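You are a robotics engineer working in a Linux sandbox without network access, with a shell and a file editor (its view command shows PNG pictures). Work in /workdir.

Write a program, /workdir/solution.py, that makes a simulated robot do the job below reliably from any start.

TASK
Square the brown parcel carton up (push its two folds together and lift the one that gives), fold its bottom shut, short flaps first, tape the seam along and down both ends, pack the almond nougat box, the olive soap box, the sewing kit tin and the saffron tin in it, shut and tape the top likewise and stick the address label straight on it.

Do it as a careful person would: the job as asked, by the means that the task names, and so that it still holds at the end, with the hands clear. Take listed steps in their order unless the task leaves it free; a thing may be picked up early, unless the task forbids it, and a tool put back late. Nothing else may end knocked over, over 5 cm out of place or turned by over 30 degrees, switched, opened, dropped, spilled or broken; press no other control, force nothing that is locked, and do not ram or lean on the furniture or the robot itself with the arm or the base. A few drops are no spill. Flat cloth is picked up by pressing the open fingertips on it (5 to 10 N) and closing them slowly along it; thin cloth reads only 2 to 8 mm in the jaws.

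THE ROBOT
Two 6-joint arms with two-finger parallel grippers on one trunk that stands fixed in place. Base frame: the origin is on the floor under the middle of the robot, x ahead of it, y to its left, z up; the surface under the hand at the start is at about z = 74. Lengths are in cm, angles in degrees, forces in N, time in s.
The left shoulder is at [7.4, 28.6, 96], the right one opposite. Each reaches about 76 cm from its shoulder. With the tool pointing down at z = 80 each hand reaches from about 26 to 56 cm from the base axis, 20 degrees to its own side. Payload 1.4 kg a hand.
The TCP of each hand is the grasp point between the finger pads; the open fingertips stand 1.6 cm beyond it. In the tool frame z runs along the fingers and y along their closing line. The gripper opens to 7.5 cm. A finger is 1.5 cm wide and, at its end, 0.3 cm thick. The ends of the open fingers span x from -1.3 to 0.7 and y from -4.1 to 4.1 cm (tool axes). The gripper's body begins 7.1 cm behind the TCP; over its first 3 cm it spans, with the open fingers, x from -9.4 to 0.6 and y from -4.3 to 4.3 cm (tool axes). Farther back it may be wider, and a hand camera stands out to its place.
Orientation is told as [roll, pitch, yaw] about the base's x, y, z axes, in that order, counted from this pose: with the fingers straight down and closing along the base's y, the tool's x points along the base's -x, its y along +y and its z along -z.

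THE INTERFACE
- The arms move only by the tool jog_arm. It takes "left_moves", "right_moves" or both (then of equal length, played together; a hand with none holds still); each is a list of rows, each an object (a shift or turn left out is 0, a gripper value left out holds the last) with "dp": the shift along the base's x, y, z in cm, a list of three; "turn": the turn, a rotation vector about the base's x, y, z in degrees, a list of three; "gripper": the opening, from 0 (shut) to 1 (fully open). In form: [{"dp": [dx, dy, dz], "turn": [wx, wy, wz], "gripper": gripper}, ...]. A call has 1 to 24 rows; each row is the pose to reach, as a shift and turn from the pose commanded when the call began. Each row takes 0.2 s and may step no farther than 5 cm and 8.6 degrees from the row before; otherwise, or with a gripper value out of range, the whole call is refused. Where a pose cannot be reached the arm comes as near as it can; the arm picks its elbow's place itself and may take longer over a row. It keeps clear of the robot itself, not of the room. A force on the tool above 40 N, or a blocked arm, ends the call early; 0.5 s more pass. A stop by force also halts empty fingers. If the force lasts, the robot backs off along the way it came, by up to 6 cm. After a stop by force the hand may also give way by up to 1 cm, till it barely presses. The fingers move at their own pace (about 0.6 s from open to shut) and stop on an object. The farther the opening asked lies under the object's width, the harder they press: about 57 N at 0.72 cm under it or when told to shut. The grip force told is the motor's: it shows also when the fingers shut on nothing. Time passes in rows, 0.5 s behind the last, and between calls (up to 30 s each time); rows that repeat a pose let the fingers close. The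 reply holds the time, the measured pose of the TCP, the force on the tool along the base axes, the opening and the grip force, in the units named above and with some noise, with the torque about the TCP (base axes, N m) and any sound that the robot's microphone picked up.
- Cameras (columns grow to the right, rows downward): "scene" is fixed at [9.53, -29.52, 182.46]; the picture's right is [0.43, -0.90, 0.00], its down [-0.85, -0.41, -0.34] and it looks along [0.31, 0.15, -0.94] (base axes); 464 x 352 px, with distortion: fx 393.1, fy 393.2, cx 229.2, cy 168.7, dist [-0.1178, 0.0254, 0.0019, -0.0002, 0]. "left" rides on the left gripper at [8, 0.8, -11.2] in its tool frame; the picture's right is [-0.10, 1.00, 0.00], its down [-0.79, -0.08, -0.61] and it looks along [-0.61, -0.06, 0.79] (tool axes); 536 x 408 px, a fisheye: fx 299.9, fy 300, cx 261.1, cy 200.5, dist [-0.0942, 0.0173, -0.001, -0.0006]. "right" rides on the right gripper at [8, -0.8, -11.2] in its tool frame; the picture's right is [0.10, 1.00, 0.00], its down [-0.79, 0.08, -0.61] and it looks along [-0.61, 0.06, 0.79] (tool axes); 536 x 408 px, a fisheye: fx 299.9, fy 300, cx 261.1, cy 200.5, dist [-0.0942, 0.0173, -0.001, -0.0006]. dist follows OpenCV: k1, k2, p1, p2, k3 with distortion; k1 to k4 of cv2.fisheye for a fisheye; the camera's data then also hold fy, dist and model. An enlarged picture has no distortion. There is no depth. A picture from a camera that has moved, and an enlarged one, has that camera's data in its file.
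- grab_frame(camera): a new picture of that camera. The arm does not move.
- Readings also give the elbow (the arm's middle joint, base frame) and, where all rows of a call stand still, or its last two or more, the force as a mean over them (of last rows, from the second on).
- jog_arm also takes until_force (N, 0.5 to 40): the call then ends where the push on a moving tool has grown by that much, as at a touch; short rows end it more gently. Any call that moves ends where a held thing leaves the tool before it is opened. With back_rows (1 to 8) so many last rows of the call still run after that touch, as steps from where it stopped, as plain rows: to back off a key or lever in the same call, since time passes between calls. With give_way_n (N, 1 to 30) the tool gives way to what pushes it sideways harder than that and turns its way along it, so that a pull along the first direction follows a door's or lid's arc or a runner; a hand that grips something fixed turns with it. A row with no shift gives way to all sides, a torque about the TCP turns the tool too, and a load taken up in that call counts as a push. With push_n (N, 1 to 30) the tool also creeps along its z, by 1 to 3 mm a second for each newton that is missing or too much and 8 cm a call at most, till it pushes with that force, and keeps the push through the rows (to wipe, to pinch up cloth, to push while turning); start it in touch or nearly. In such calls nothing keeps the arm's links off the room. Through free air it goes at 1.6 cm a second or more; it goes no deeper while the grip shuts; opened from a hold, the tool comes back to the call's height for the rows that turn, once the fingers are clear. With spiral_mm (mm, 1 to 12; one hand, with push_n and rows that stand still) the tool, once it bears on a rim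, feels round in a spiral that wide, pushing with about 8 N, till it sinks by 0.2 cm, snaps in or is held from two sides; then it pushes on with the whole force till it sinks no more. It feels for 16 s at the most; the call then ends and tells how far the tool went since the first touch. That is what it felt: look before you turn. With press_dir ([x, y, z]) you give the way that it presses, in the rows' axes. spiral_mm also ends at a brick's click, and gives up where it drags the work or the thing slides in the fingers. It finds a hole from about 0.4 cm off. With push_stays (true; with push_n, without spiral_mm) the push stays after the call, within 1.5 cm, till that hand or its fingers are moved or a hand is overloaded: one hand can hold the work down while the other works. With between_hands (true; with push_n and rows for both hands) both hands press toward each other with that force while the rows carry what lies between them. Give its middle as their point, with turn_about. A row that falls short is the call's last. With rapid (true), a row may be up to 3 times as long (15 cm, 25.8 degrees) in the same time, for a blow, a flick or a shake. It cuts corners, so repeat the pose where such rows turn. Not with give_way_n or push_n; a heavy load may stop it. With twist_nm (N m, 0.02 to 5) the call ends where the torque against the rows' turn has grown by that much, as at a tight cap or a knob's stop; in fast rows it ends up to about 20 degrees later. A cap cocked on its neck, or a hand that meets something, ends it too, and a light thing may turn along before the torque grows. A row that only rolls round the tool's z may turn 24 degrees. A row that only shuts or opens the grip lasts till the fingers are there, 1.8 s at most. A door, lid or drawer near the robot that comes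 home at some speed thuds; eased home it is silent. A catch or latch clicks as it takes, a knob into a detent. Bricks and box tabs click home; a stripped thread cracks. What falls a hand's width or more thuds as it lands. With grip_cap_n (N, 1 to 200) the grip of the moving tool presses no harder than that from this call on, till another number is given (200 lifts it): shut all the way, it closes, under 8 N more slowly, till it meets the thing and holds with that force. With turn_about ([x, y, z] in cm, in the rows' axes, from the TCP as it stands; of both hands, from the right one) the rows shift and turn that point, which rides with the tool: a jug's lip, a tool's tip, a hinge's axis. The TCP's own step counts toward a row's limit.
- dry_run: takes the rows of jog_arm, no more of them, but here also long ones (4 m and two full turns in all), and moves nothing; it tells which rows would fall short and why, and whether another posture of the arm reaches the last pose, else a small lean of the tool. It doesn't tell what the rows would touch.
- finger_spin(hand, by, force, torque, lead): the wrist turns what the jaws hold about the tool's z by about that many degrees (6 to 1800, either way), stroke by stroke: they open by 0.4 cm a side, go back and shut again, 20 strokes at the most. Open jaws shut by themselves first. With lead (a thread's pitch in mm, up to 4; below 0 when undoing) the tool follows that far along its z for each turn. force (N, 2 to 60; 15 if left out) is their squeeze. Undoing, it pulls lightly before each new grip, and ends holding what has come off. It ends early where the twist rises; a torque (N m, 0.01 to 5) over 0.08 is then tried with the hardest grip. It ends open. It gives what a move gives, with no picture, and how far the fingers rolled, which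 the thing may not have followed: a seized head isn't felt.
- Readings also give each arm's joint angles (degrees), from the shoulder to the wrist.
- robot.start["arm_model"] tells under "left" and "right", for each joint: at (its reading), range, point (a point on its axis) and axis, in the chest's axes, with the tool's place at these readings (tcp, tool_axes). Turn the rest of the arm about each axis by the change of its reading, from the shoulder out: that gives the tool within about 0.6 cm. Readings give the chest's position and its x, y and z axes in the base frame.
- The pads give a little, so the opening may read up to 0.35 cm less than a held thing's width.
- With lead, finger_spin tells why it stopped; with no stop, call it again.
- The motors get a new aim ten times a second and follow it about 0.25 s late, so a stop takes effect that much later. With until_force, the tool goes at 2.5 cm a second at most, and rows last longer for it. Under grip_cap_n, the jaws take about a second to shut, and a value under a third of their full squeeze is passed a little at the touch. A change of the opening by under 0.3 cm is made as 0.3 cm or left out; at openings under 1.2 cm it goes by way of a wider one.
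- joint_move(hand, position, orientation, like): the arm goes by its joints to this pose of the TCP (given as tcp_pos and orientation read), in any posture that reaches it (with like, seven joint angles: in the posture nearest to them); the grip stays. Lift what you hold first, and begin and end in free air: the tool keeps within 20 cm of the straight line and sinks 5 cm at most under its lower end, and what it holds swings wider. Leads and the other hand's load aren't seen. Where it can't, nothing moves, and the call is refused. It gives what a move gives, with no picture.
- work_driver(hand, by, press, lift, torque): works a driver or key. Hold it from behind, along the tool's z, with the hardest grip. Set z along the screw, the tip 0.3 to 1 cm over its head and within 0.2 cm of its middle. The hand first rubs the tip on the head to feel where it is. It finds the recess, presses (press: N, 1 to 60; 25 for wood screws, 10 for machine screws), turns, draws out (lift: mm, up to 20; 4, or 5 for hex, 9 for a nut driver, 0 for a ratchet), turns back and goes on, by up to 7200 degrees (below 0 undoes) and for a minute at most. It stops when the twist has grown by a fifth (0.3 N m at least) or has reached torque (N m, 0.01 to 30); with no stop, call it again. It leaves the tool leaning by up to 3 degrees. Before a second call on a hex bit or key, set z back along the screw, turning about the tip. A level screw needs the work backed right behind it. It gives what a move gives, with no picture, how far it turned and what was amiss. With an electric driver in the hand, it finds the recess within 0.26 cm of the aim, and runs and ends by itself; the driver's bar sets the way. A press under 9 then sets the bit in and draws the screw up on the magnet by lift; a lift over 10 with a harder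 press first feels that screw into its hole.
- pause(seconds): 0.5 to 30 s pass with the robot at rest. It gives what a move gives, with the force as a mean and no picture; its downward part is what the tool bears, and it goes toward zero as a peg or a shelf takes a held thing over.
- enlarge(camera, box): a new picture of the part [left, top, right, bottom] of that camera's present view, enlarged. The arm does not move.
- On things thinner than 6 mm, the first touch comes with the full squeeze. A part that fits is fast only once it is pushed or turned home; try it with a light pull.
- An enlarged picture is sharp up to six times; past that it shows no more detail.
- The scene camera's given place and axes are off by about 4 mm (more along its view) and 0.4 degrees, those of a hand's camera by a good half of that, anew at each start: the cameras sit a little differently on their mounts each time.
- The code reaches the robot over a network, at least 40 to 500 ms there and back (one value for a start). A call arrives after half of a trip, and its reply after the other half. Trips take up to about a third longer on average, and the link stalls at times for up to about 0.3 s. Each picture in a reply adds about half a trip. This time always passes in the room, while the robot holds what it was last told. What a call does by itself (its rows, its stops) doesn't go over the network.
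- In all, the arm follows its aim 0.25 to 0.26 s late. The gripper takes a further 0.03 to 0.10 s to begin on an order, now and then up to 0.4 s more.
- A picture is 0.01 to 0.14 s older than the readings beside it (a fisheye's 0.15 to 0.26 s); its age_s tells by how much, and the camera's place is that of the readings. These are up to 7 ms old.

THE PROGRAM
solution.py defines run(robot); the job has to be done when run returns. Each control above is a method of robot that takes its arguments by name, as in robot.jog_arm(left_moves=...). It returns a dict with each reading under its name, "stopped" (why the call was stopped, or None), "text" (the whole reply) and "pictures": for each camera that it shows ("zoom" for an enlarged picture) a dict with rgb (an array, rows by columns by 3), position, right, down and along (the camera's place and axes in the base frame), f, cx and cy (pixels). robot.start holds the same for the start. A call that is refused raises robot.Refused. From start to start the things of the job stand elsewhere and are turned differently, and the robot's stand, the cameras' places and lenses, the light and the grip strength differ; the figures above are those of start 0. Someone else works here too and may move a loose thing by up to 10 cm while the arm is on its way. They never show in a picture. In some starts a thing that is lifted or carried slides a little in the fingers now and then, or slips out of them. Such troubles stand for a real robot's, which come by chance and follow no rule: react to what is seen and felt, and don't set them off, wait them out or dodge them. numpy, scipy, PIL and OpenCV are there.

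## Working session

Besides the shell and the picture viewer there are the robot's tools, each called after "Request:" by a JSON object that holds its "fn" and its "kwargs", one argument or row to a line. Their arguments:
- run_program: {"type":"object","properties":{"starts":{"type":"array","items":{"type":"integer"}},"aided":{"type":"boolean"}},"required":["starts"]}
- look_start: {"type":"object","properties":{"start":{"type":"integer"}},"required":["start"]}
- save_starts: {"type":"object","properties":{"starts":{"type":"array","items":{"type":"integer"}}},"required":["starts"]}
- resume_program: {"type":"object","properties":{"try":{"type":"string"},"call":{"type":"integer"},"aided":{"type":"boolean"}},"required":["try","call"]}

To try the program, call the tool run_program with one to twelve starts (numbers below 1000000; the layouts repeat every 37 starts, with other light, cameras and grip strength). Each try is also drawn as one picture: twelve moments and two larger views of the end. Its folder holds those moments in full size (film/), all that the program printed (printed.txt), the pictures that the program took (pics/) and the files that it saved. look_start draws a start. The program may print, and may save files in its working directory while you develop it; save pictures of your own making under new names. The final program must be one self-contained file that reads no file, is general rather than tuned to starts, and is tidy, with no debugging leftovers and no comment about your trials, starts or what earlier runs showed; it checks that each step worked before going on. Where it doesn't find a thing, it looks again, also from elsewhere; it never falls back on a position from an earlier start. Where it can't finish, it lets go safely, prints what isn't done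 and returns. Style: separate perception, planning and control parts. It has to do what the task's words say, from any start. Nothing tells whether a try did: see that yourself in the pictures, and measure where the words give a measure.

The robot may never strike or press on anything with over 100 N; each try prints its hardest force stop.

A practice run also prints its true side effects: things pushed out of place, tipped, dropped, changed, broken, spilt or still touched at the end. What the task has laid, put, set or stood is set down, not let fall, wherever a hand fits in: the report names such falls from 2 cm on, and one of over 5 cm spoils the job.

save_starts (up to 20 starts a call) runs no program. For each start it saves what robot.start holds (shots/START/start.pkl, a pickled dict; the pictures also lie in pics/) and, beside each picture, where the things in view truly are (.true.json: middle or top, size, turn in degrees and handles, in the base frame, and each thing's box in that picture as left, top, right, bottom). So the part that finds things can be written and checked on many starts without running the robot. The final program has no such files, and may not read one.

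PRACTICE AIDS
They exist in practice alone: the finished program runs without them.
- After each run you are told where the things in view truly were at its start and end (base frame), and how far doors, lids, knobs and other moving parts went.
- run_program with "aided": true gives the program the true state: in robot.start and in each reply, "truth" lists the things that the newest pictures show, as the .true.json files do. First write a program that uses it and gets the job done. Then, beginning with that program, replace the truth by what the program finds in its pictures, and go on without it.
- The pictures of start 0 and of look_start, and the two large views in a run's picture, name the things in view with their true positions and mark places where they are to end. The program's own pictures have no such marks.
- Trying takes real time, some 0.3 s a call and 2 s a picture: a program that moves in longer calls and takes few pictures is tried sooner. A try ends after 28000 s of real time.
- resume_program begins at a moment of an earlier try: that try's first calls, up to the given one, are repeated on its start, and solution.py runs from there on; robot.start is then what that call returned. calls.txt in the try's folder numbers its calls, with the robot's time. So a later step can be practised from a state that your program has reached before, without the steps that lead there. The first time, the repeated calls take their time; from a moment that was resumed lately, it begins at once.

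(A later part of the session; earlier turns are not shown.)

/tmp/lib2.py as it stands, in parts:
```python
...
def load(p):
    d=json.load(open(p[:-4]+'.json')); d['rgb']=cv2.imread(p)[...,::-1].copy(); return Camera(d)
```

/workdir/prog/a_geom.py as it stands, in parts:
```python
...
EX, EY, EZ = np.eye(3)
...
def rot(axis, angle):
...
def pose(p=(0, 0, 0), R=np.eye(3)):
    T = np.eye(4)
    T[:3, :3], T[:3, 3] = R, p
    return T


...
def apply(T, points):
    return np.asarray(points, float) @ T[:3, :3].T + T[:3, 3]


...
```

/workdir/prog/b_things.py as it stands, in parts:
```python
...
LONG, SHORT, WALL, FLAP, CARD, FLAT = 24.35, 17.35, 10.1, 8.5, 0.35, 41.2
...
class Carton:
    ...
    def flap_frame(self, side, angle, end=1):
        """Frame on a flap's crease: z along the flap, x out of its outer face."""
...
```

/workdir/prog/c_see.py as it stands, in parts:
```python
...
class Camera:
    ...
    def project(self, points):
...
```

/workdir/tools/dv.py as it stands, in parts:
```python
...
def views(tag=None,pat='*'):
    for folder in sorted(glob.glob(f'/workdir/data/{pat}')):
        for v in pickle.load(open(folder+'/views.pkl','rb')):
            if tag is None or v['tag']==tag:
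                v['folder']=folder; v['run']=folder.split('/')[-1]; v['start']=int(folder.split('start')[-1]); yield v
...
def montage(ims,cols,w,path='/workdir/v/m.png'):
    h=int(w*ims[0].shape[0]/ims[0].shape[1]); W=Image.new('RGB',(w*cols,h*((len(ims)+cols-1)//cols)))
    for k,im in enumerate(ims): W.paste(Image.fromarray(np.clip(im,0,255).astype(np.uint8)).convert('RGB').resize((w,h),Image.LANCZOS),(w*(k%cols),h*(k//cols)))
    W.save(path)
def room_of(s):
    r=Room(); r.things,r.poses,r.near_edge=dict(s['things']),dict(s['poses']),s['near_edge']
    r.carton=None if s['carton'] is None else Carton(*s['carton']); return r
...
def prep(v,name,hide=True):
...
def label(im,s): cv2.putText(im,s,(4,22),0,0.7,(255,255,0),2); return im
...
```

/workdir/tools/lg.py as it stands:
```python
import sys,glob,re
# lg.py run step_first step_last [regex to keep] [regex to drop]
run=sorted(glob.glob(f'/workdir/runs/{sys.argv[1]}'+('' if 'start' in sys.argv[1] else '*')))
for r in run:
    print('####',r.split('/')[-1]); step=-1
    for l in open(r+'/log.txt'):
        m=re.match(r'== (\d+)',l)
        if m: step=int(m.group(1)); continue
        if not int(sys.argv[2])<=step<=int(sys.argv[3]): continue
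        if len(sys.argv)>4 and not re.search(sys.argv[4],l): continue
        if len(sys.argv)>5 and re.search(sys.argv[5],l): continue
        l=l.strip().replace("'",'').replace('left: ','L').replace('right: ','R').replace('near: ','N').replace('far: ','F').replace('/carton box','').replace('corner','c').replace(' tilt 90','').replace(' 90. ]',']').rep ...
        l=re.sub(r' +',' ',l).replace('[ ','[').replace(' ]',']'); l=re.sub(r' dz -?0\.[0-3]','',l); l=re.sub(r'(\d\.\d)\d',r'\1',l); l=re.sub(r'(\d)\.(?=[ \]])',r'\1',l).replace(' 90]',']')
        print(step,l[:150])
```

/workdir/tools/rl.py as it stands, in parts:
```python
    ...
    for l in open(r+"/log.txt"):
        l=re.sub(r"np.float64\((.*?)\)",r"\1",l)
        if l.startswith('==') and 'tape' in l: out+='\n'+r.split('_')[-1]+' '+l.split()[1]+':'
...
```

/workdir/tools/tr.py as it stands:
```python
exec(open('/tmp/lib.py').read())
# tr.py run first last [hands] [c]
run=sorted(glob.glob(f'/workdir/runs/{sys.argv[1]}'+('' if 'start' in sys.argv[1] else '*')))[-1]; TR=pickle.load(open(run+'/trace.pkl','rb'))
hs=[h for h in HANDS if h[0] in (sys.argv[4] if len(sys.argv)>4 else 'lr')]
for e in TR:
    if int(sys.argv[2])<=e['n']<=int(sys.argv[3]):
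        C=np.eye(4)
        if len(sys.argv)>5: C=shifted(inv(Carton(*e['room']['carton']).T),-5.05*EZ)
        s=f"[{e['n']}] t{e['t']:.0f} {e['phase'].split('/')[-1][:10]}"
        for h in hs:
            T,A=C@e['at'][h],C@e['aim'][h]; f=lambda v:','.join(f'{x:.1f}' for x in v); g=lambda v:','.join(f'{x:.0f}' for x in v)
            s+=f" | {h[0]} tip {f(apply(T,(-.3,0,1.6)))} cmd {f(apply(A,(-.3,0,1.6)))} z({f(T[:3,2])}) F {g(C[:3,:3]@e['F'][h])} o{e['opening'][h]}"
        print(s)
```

```bash
cd /workdir; cat > /tmp/t.py <<'E'
import pickle,glob
for f in sorted(glob.glob('/workdir/runs/133_*/trace.pkl')):
    TR=pickle.load(open(f,'rb')); s=''; n=0; on=0
    for e in TR:
        new=e['heard'][n:]; n=len(e['heard'])
        if e['phase'].endswith('roll'): s+=' '+(e['phase'].split('/')[0][:4] if e['phase'].split('/')[0]!='roll' else '')+':'+''.join(w[0] for w in new)
        elif s and e['phase'].endswith('return_gun') and not s.endswith('\n'): s+='\n'
    print(f.split('/')[-2][9:],s.rstrip())
E
python3 /tmp/t.py; cp tools/lib.py /tmp/lib.py; python3 tools/tr.py 133_start41 9 27 | cut -c1-210;  python3 tools/tr.py 133_start53 193 199 | cut -c1-210
```

```text
2  : : : : :r :r :r : : : :rr :rrr :rrr : : : : :rr :s :
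22  : : : :r :r : :r :rr :rrr :rr :r : : : :rr :s :
31  : : : : : : :
33  : : : : : :r : :r : : :r :rrr :rrr : : : : :srsrs : :
35  : : : :r :r : :r :rr :rr :rrr :r : : : :rr :s :
 : : : :rsr :sr : :r :rr :rrr :rrr :r : : : : :rr :srs :
36  : : : : : :
41 
44  : : : :r :r :r : :r :rrr :rr :r : : : :rr :s :
 : : : : :r :r :r : :rr :rrr :rr :rr : : :rr :s :
47  : : : :r :r :r : :rr :rrr :rr :r : : : :rr :s :
 : : : :r :r : :r :rr :rr :rrr :r : : : :srr :srs :
53  : : : : : :r :r : :rr :rrr :rrr :r : : : :rr :s :
54  : : : : :
9  : : : : :r :r : :rr :rrr :rrr :r : : : :rr :s :
 : : : : :r :r :r : :rr :rrr :rrr :r : : : :rr :srs :
[10] t11 pop | l tip 41.3,5.4,74.2 cmd 41.1,5.5,73.3 z(0.1,-0.0,-1.0) F -1,1,5 o0.0 | r tip 29.1,-37.4,74.0 cmd 28.8,-37.4,73.3 z(0.1,-0.0,-1.0) F -1,-0,12 o0.0
[11] t12 pop | l tip 40.6,3.1,74.4 cmd 39.6,-1.1,74.4 z(0.1,-0.1,-1.0) F 2,7,2 o0.0 | r tip 29.5,-34.9,74.0 cmd 29.7,-32.4,74.3 z(0.1,0.1,-1.0) F -2,-4,2 o0.0
[12] t15 pop | l tip 45.3,1.4,74.4 cmd 44.6,-3.0,74.4 z(0.1,-0.1,-1.0) F -1,8,2 o0.0 | r tip 34.1,-36.3,76.6 cmd 34.8,-33.6,77.8 z(0.1,0.2,-1.0) F -2,-6,-2 o0.0
[13] t18 pop | l tip 45.3,-1.7,75.3 cmd 44.0,-6.1,76.5 z(0.1,-0.5,-0.9) F 4,7,-0 o0.0 | r tip 43.2,-40.5,80.8 cmd 42.7,-37.9,81.3 z(0.1,0.3,-0.9) F -5,-3,1 o0.0
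[14] t19 pop | l tip 44.9,-2.8,75.4 cmd 43.9,-8.7,78.8 z(0.1,-0.5,-0.8) F -6,15,3 o0.0 | r tip 43.4,-41.2,81.1 cmd 41.9,-35.0,81.5 z(0.1,0.2,-1.0) F 2,-12,2 o0.0
[15] t21 pop | l tip 44.9,-2.9,75.5 cmd 43.7,-10.7,80.7 z(0.1,-0.5,-0.8) F -5,17,-0 o0.0 | r tip 43.5,-41.3,80.8 cmd 41.5,-32.9,80.8 z(0.1,0.0,-1.0) F 2,-16,2 o0.0
[16] t22 pop | l tip 45.0,-3.0,75.6 cmd 43.3,-12.1,82.2 z(0.1,-0.5,-0.8) F -3,20,2 o0.0 | r tip 43.7,-41.4,80.7 cmd 41.5,-31.6,79.9 z(0.1,-0.1,-1.0) F 2,-19,3 o0.0
[17] t24 pop | l tip 44.7,-2.6,75.3 cmd 44.7,-2.6,75.3 z(0.1,-0.5,-0.9) F -0,1,1 o0.0 | r tip 44.3,-41.7,81.7 cmd 44.3,-41.7,81.7 z(0.1,-0.2,-1.0) F -1,-1,-0 o0.0
[18] t25 square_up | l tip 44.9,-3.3,80.2 cmd 44.7,-2.6,80.3 z(0.1,-0.5,-0.8) F 1,-0,-0 o0.0 | r tip 43.7,-40.7,86.2 cmd 44.3,-41.7,86.7 z(0.1,-0.2,-1.0) F -0,-0,-1 o0.0
[22] t27 travel | l tip 41.4,-0.5,81.6 cmd 41.2,-0.1,81.0 z(0.1,-0.0,-1.0) F -3,3,0 o0.0 | r tip 40.0,-43.6,80.9 cmd 40.5,-44.7,81.0 z(0.1,0.0,-1.0) F 0,-0,0 o0.0
[23] t28 true_up | l tip 41.3,-0.2,81.2 cmd 41.2,-0.1,81.0 z(0.1,-0.0,-1.0) F -0,-0,-0 o0.0 | r tip 40.4,-44.5,80.8 cmd 40.5,-44.7,81.0 z(0.1,0.0,-1.0) F -1,1,0 o0.0
[27] t30 pop | l tip 41.3,-0.5,74.4 cmd 41.2,-0.1,73.3 z(0.1,-0.0,-1.0) F -1,2,5 o0.0 | r tip 40.7,-44.6,74.0 cmd 40.5,-44.7,73.3 z(0.1,0.0,-1.0) F -1,0,6 o0.0
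[195] t507 travel | l tip 51.2,17.7,88.2 cmd 51.1,17.7,88.0 z(0.0,-0.9,-0.4) F 1,-0,0 o0.0 | r tip 26.8,-2.7,88.0 cmd 26.7,-2.6,87.8 z(0.5,0.7,-0.6) F -0,0,1 o0.0
[196] t510 lay_down | l tip 48.3,15.0,88.4 cmd 44.5,12.0,89.6 z(0.0,-0.9,-0.4) F 12,9,-0 o0.0 | r tip 29.4,-0.1,89.1 cmd 34.0,1.7,95.9 z(0.5,0.7,-0.5) F -11,-10,-2 o0.0
[197] t515 lay_down | l tip 48.8,9.6,96.6 cmd 48.8,9.7,96.9 z(0.0,-0.9,-0.3) F 3,2,-1 o0.0 | r tip 42.5,-5.2,98.5 cmd 42.6,-5.2,98.4 z(0.3,0.8,-0.4) F -1,0,-1 o0.0
[198] t518 lay_down | l tip 48.7,9.4,92.8 cmd 48.6,9.7,90.0 z(0.0,-1.0,-0.3) F -0,-0,7 o0.0 | r tip 43.2,-5.0,92.9 cmd 43.0,-5.1,92.1 z(0.4,0.8,-0.4) F -0,0,1 o0.0
[199] t520 lay_down | l tip 53.9,17.1,88.8 cmd 54.1,17.3,88.3 z(0.2,-0.9,-0.4) F -3,-0,0 o0.0 | r tip 42.8,-9.4,93.1 cmd 40.4,-10.9,88.1 z(0.4,0.8,-0.4) F 3,3,8 o0.0
```

```bash
cd /workdir; python3 tools/lg.py 133_start35 10 10 | cut -c1-130 | sed 's/000000000[0-9]*//; s/np.float64//' | sed -n '2,11p;19,26p'; python3 tools/tr.py 133_start41 28 42 | grep pop | cut -c1-210; python3 tools/lg.py 133_start47 10 10 | cut -c1-130 | sed 's/000000000[0-9]*//; s/np.float64//' | sed -n '17,28p'
```

```text
10 [335] gun [65.3 36.8 76.9] moved [0.7 3]
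10 [347] (-13.3,0,0,-5,0,7) s -15.0 n -2.6 z 8.4 g -2 side -5 | read s -13.3 n 0.0 z 8.1 g -5 side 0 | box [-0 0 0.2]
10 [350] grip [-10.2 -1.9 -0.7] [-0.4 -14.4 -3.3] 2.1
10 [352] (-12.3,-3,-90,-43,0,2.5) s -16.0 n 0.3 z 2.9 g -43 side 0 | read s -15.9 n 0.0 z 3.0 g -43 side -0 | box [0 
10 [355] grip [-10.2 -2.2 -0.8] [-0.4 -13.8 -3] 2.1
10 [357] (-12.3,5.5,-90,-44,0,2.5) s -16.2 n 0.1 z -5.4 g -43 side -0 | read s -16.2 n 0.1 z -5.3 g -44 side 0 | box 
10 HEARD 358 roll/roll rip,snap,rip
10 [359] (-12.3,5.5,-90,-44,5) s -13.7 n -0.8 z -5.9 g -44 side -1 | read s -13.0 n -0.6 z -5.5 g -46 side -1 | box [
10 HEARD 360 roll/roll snap,rip
10 [361] (-12.3,0.5,-90,-43,5) s -13.6 n -0.5 z -1.0 g -44 side -1 | read s -12.9 n -0.3 z -0.7 g -45 side -1 | box [
10 [382] grip [-10.1 -1.8 -0.8] [-0.5 -13.2 -4.4] 2.1
10 [384] (11.6,0,0,45,5) s 11.0 n -0.3 z 0.8 g 47 side -1 | read s 11.2 n -0.3 z 0.7 g 45 side -1 | box [-0 0 0.2] [9
10 [386] (12.3,-1.5,90,47,0,2) s 15.2 n 0.7 z 1.1 g 49 side 1 | read s 15.5 n 0.7 z 1.3 g 47 side 0 | box [-0 0 0.2] 
10 [388] (12.3,3.2,90,47,0,2) s 15.2 n 0.6 z -3.4 g 49 side 1 | read s 15.4 n 0.5 z -3.2 g 47 side -0 | box [-0 0 0.2
10 [390] (12.3,3.2,90,47,0,2) s 15.1 n -0.2 z -3.8 g 49 side -0 | read s 15.3 n -0.3 z -3.5 g 48 side -1 | box [-0 0 
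10 [392] (12.3,3.2,90,47,0,2) s 15.2 n -0.1 z -3.7 g 49 side -0 | read s 15.2 n -0.2 z -3.4 g 48 side -1 | box [-0 0 
10 [394] (12.3,5.5,90,47,5) s 13.6 n -0.7 z -4.6 g 50 side -2 | read s 12.9 n -0.8 z -4.1 g 49 side -3 | box [-0 0 0.
10 HEARD 395 roll/roll snap,rip,snap
[28] t32 pop | l tip 41.3,-2.7,74.5 cmd 41.8,-7.7,75.2 z(0.1,-0.0,-1.0) F 0,8,3 o0.0 | r tip 40.6,-42.4,74.0 cmd 38.8,-38.1,73.7 z(0.1,0.1,-1.0) F -1,-8,3 o0.0
[29] t34 pop | l tip 41.3,-2.7,74.5 cmd 41.8,-7.8,75.4 z(0.1,-0.0,-1.0) F -3,9,3 o0.0 | r tip 39.6,-40.5,77.0 cmd 39.1,-38.2,77.7 z(0.1,0.4,-0.9) F -1,-4,-1 o0.0
[38] t40 pop | l tip 41.3,1.3,74.3 cmd 41.1,1.9,73.3 z(0.1,-0.0,-1.0) F 1,0,5 o0.0 | r tip 39.9,-42.7,74.0 cmd 39.5,-42.6,73.3 z(0.1,0.0,-1.0) F -1,1,7 o0.0
[39] t42 pop | l tip 41.1,-0.4,74.5 cmd 41.5,-5.5,75.1 z(0.1,-0.0,-1.0) F 0,8,5 o0.0 | r tip 39.9,-39.9,74.0 cmd 38.1,-36.4,73.8 z(0.1,0.1,-1.0) F -2,-7,4 o0.0
[40] t44 pop | l tip 41.0,-0.4,74.5 cmd 41.6,-5.6,75.3 z(0.1,-0.0,-1.0) F -2,9,3 o0.0 | r tip 38.8,-38.1,77.2 cmd 38.3,-36.4,78.0 z(0.1,0.5,-0.9) F 0,-3,-0 o0.0
10 [402] (9,0,0,36,6) s 6.3 n -0.2 z 0.9 g 45 side -1 | read s 8.1 n -1.1 z 1.4 g 37 side -1 | box [-0.1 0 -0.5] [90,90] rip rip r
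10 [405] grip [-11.7 -0.9 -1.2] [0.1 2.8 -5.3] 2.1
10 [407] (11.6,0,0,45,5) s 9.1 n -0.0 z 0.9 g 54 side -0 | read s 10.7 n -0.6 z 1.2 g 46 side -1 | box [-0 0 -0.3] [9
10 [409] (12.3,-1.5,90,47,0,2) s 14.3 n 1.5 z 1.1 g 55 side 2 | read s 15.7 n 0.7 z 1.3 g 47 side 0 | box [-0 0 -0.3]
10 [411] (12.3,3.2,90,47,0,2) s 14.2 n 1.4 z -3.3 g 55 side 1 | read s 15.8 n 0.8 z -3.1 g 47 side 0 | box [-0 0 -0.3
10 [413] (12.3,3.2,90,47,0,2) s 14.2 n 0.7 z -3.9 g 55 side 1 | read s 15.7 n -0.0 z -3.5 g 48 side -0 | box [-0 0 -0
10 HEARD 414 roll/roll snap,rip,rip
10 [415] (12.3,5.5,90,47,5) s 13.7 n 0.9 z -5.3 g 53 side 2 | read s 14.5 n 0.2 z -5.0 g 46 side 1 | box [-0 0 -0.3] 
10 HEARD 416 roll/roll snap,rip,snap
10 [417] (12.3,-9,90,15,0,2.5) s 15.1 n -0.5 z 7.6 g 21 side -1 | read s 16.2 n -0.0 z 8.7 g 15 side -0 | box [-0 0 -
10 [419] (-8,0,0,-8,0,7) s -7.8 n -0.8 z 7.9 g -7 side -1 | read s -8.0 n -0.2 z 8.2 g -7 side 0 | box [-0 0 -0.3] [90,90] rip rip
10 STOP 422 return_gun/travel stopped in row 15 (left hand): the arm was blocked; the commanded pose is now the measured one
```

```bash
cd /workdir; export OMP_NUM_THREADS=1 OPENBLAS_NUM_THREADS=1; cat > /tmp/t.py <<'E'
exec(open('/workdir/tools/dv.py').read())
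ims=[]
for v in views('tape'):
  if v['start'] in (35,44,9):
    cam=prep(v,v['hand']); c=room_of(v['room']).carton; wall=c.flap_frame(v['hand'],0)@pose((CARD/2,0,-5),rot(EY,90))
    X,Y=np.meshgrid(np.arange(-8,8,0.05),np.arange(-7,7,0.05),indexing='ij'); uv=cam.project(apply(wall,np.dstack([X,Y,0*X]))).astype(np.float32)
    im=cv2.remap(cv2.GaussianBlur(cam.rgb,(0,0),0.8),uv,None,cv2.INTER_CUBIC).astype(float); im*=120/np.median(im[...,1]); g=im.mean(-1,keepdims=True); im=g+2*(im-g)
    ims.append(label(np.clip(im,0,255).astype(np.uint8),f"{v['start']} {v['n']} {v['hand'][0]}"))
montage(ims,6,280)
E
python3 /tmp/t.py
```

```text
(no output)
```

View /workdir/v/m.png

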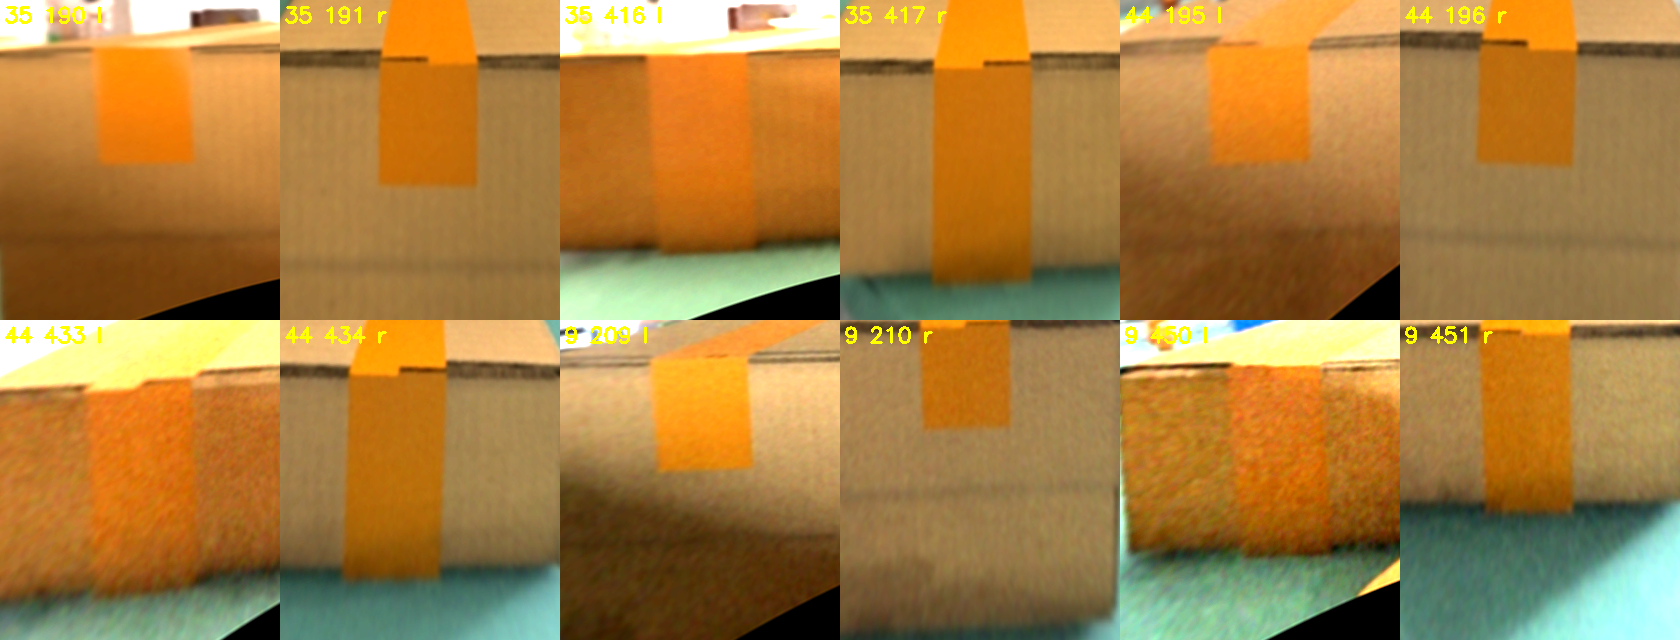

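```bash
cd /workdir; for s in 2 22 35 44 47 9 33; do python3 tools/tr.py 133_start$s 180 240 | grep lay_down | sed -n '2p' | cut -c1-200; done
```

```text
[205] t514 lay_down | l tip 52.0,11.6,95.1 cmd 47.0,7.6,97.3 z(0.2,-0.8,-0.5) F 8,10,-0 o0.0 | r tip 40.6,-9.8,94.9 cmd 42.9,-6.5,99.9 z(0.4,0.6,-0.7) F -8,-12,-1 o0.0
[210] t512 lay_down | l tip 50.0,8.6,94.9 cmd 45.9,4.2,97.7 z(0.0,-0.8,-0.5) F 5,11,-1 o0.0 | r tip 38.0,-13.1,95.0 cmd 39.7,-10.9,97.5 z(0.1,0.8,-0.5) F -8,-11,-3 o0.0
[195] t511 lay_down | l tip 54.3,13.9,92.8 cmd 50.1,9.1,97.0 z(0.2,-0.9,-0.5) F 9,11,-5 o0.0 | r tip 42.0,-6.4,97.9 cmd 43.6,-5.3,98.5 z(0.3,0.8,-0.5) F -8,-12,2 o0.0
[199] t547 lay_down | l tip 52.3,12.9,95.1 cmd 47.9,8.4,97.3 z(0.2,-0.8,-0.5) F 6,11,-1 o0.0 | r tip 40.3,-8.4,95.2 cmd 42.1,-6.2,97.6 z(0.1,0.8,-0.5) F -7,-11,-1 o0.0
[206] t512 lay_down | l tip 51.8,12.3,95.5 cmd 48.4,8.6,96.9 z(0.2,-0.9,-0.4) F 8,10,-0 o0.0 | r tip 41.2,-9.3,94.7 cmd 43.8,-5.7,100.0 z(0.4,0.6,-0.7) F -7,-10,-2 o0.0
[214] t515 lay_down | l tip 52.6,6.7,95.1 cmd 47.8,2.6,96.7 z(0.2,-0.9,-0.4) F 7,11,-0 o0.0 | r tip 40.5,-14.6,94.8 cmd 42.1,-11.4,98.5 z(0.3,0.6,-0.7) F -7,-11,-2 o0.0
[198] t453 lay_down | l tip 52.3,3.5,96.2 cmd 46.8,-0.5,96.7 z(0.2,-0.9,-0.4) F 8,11,2 o0.0 | r tip 37.7,-17.0,93.5 cmd 40.7,-14.3,98.4 z(0.3,0.6,-0.7) F -9,-11,-4 o0.0
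```

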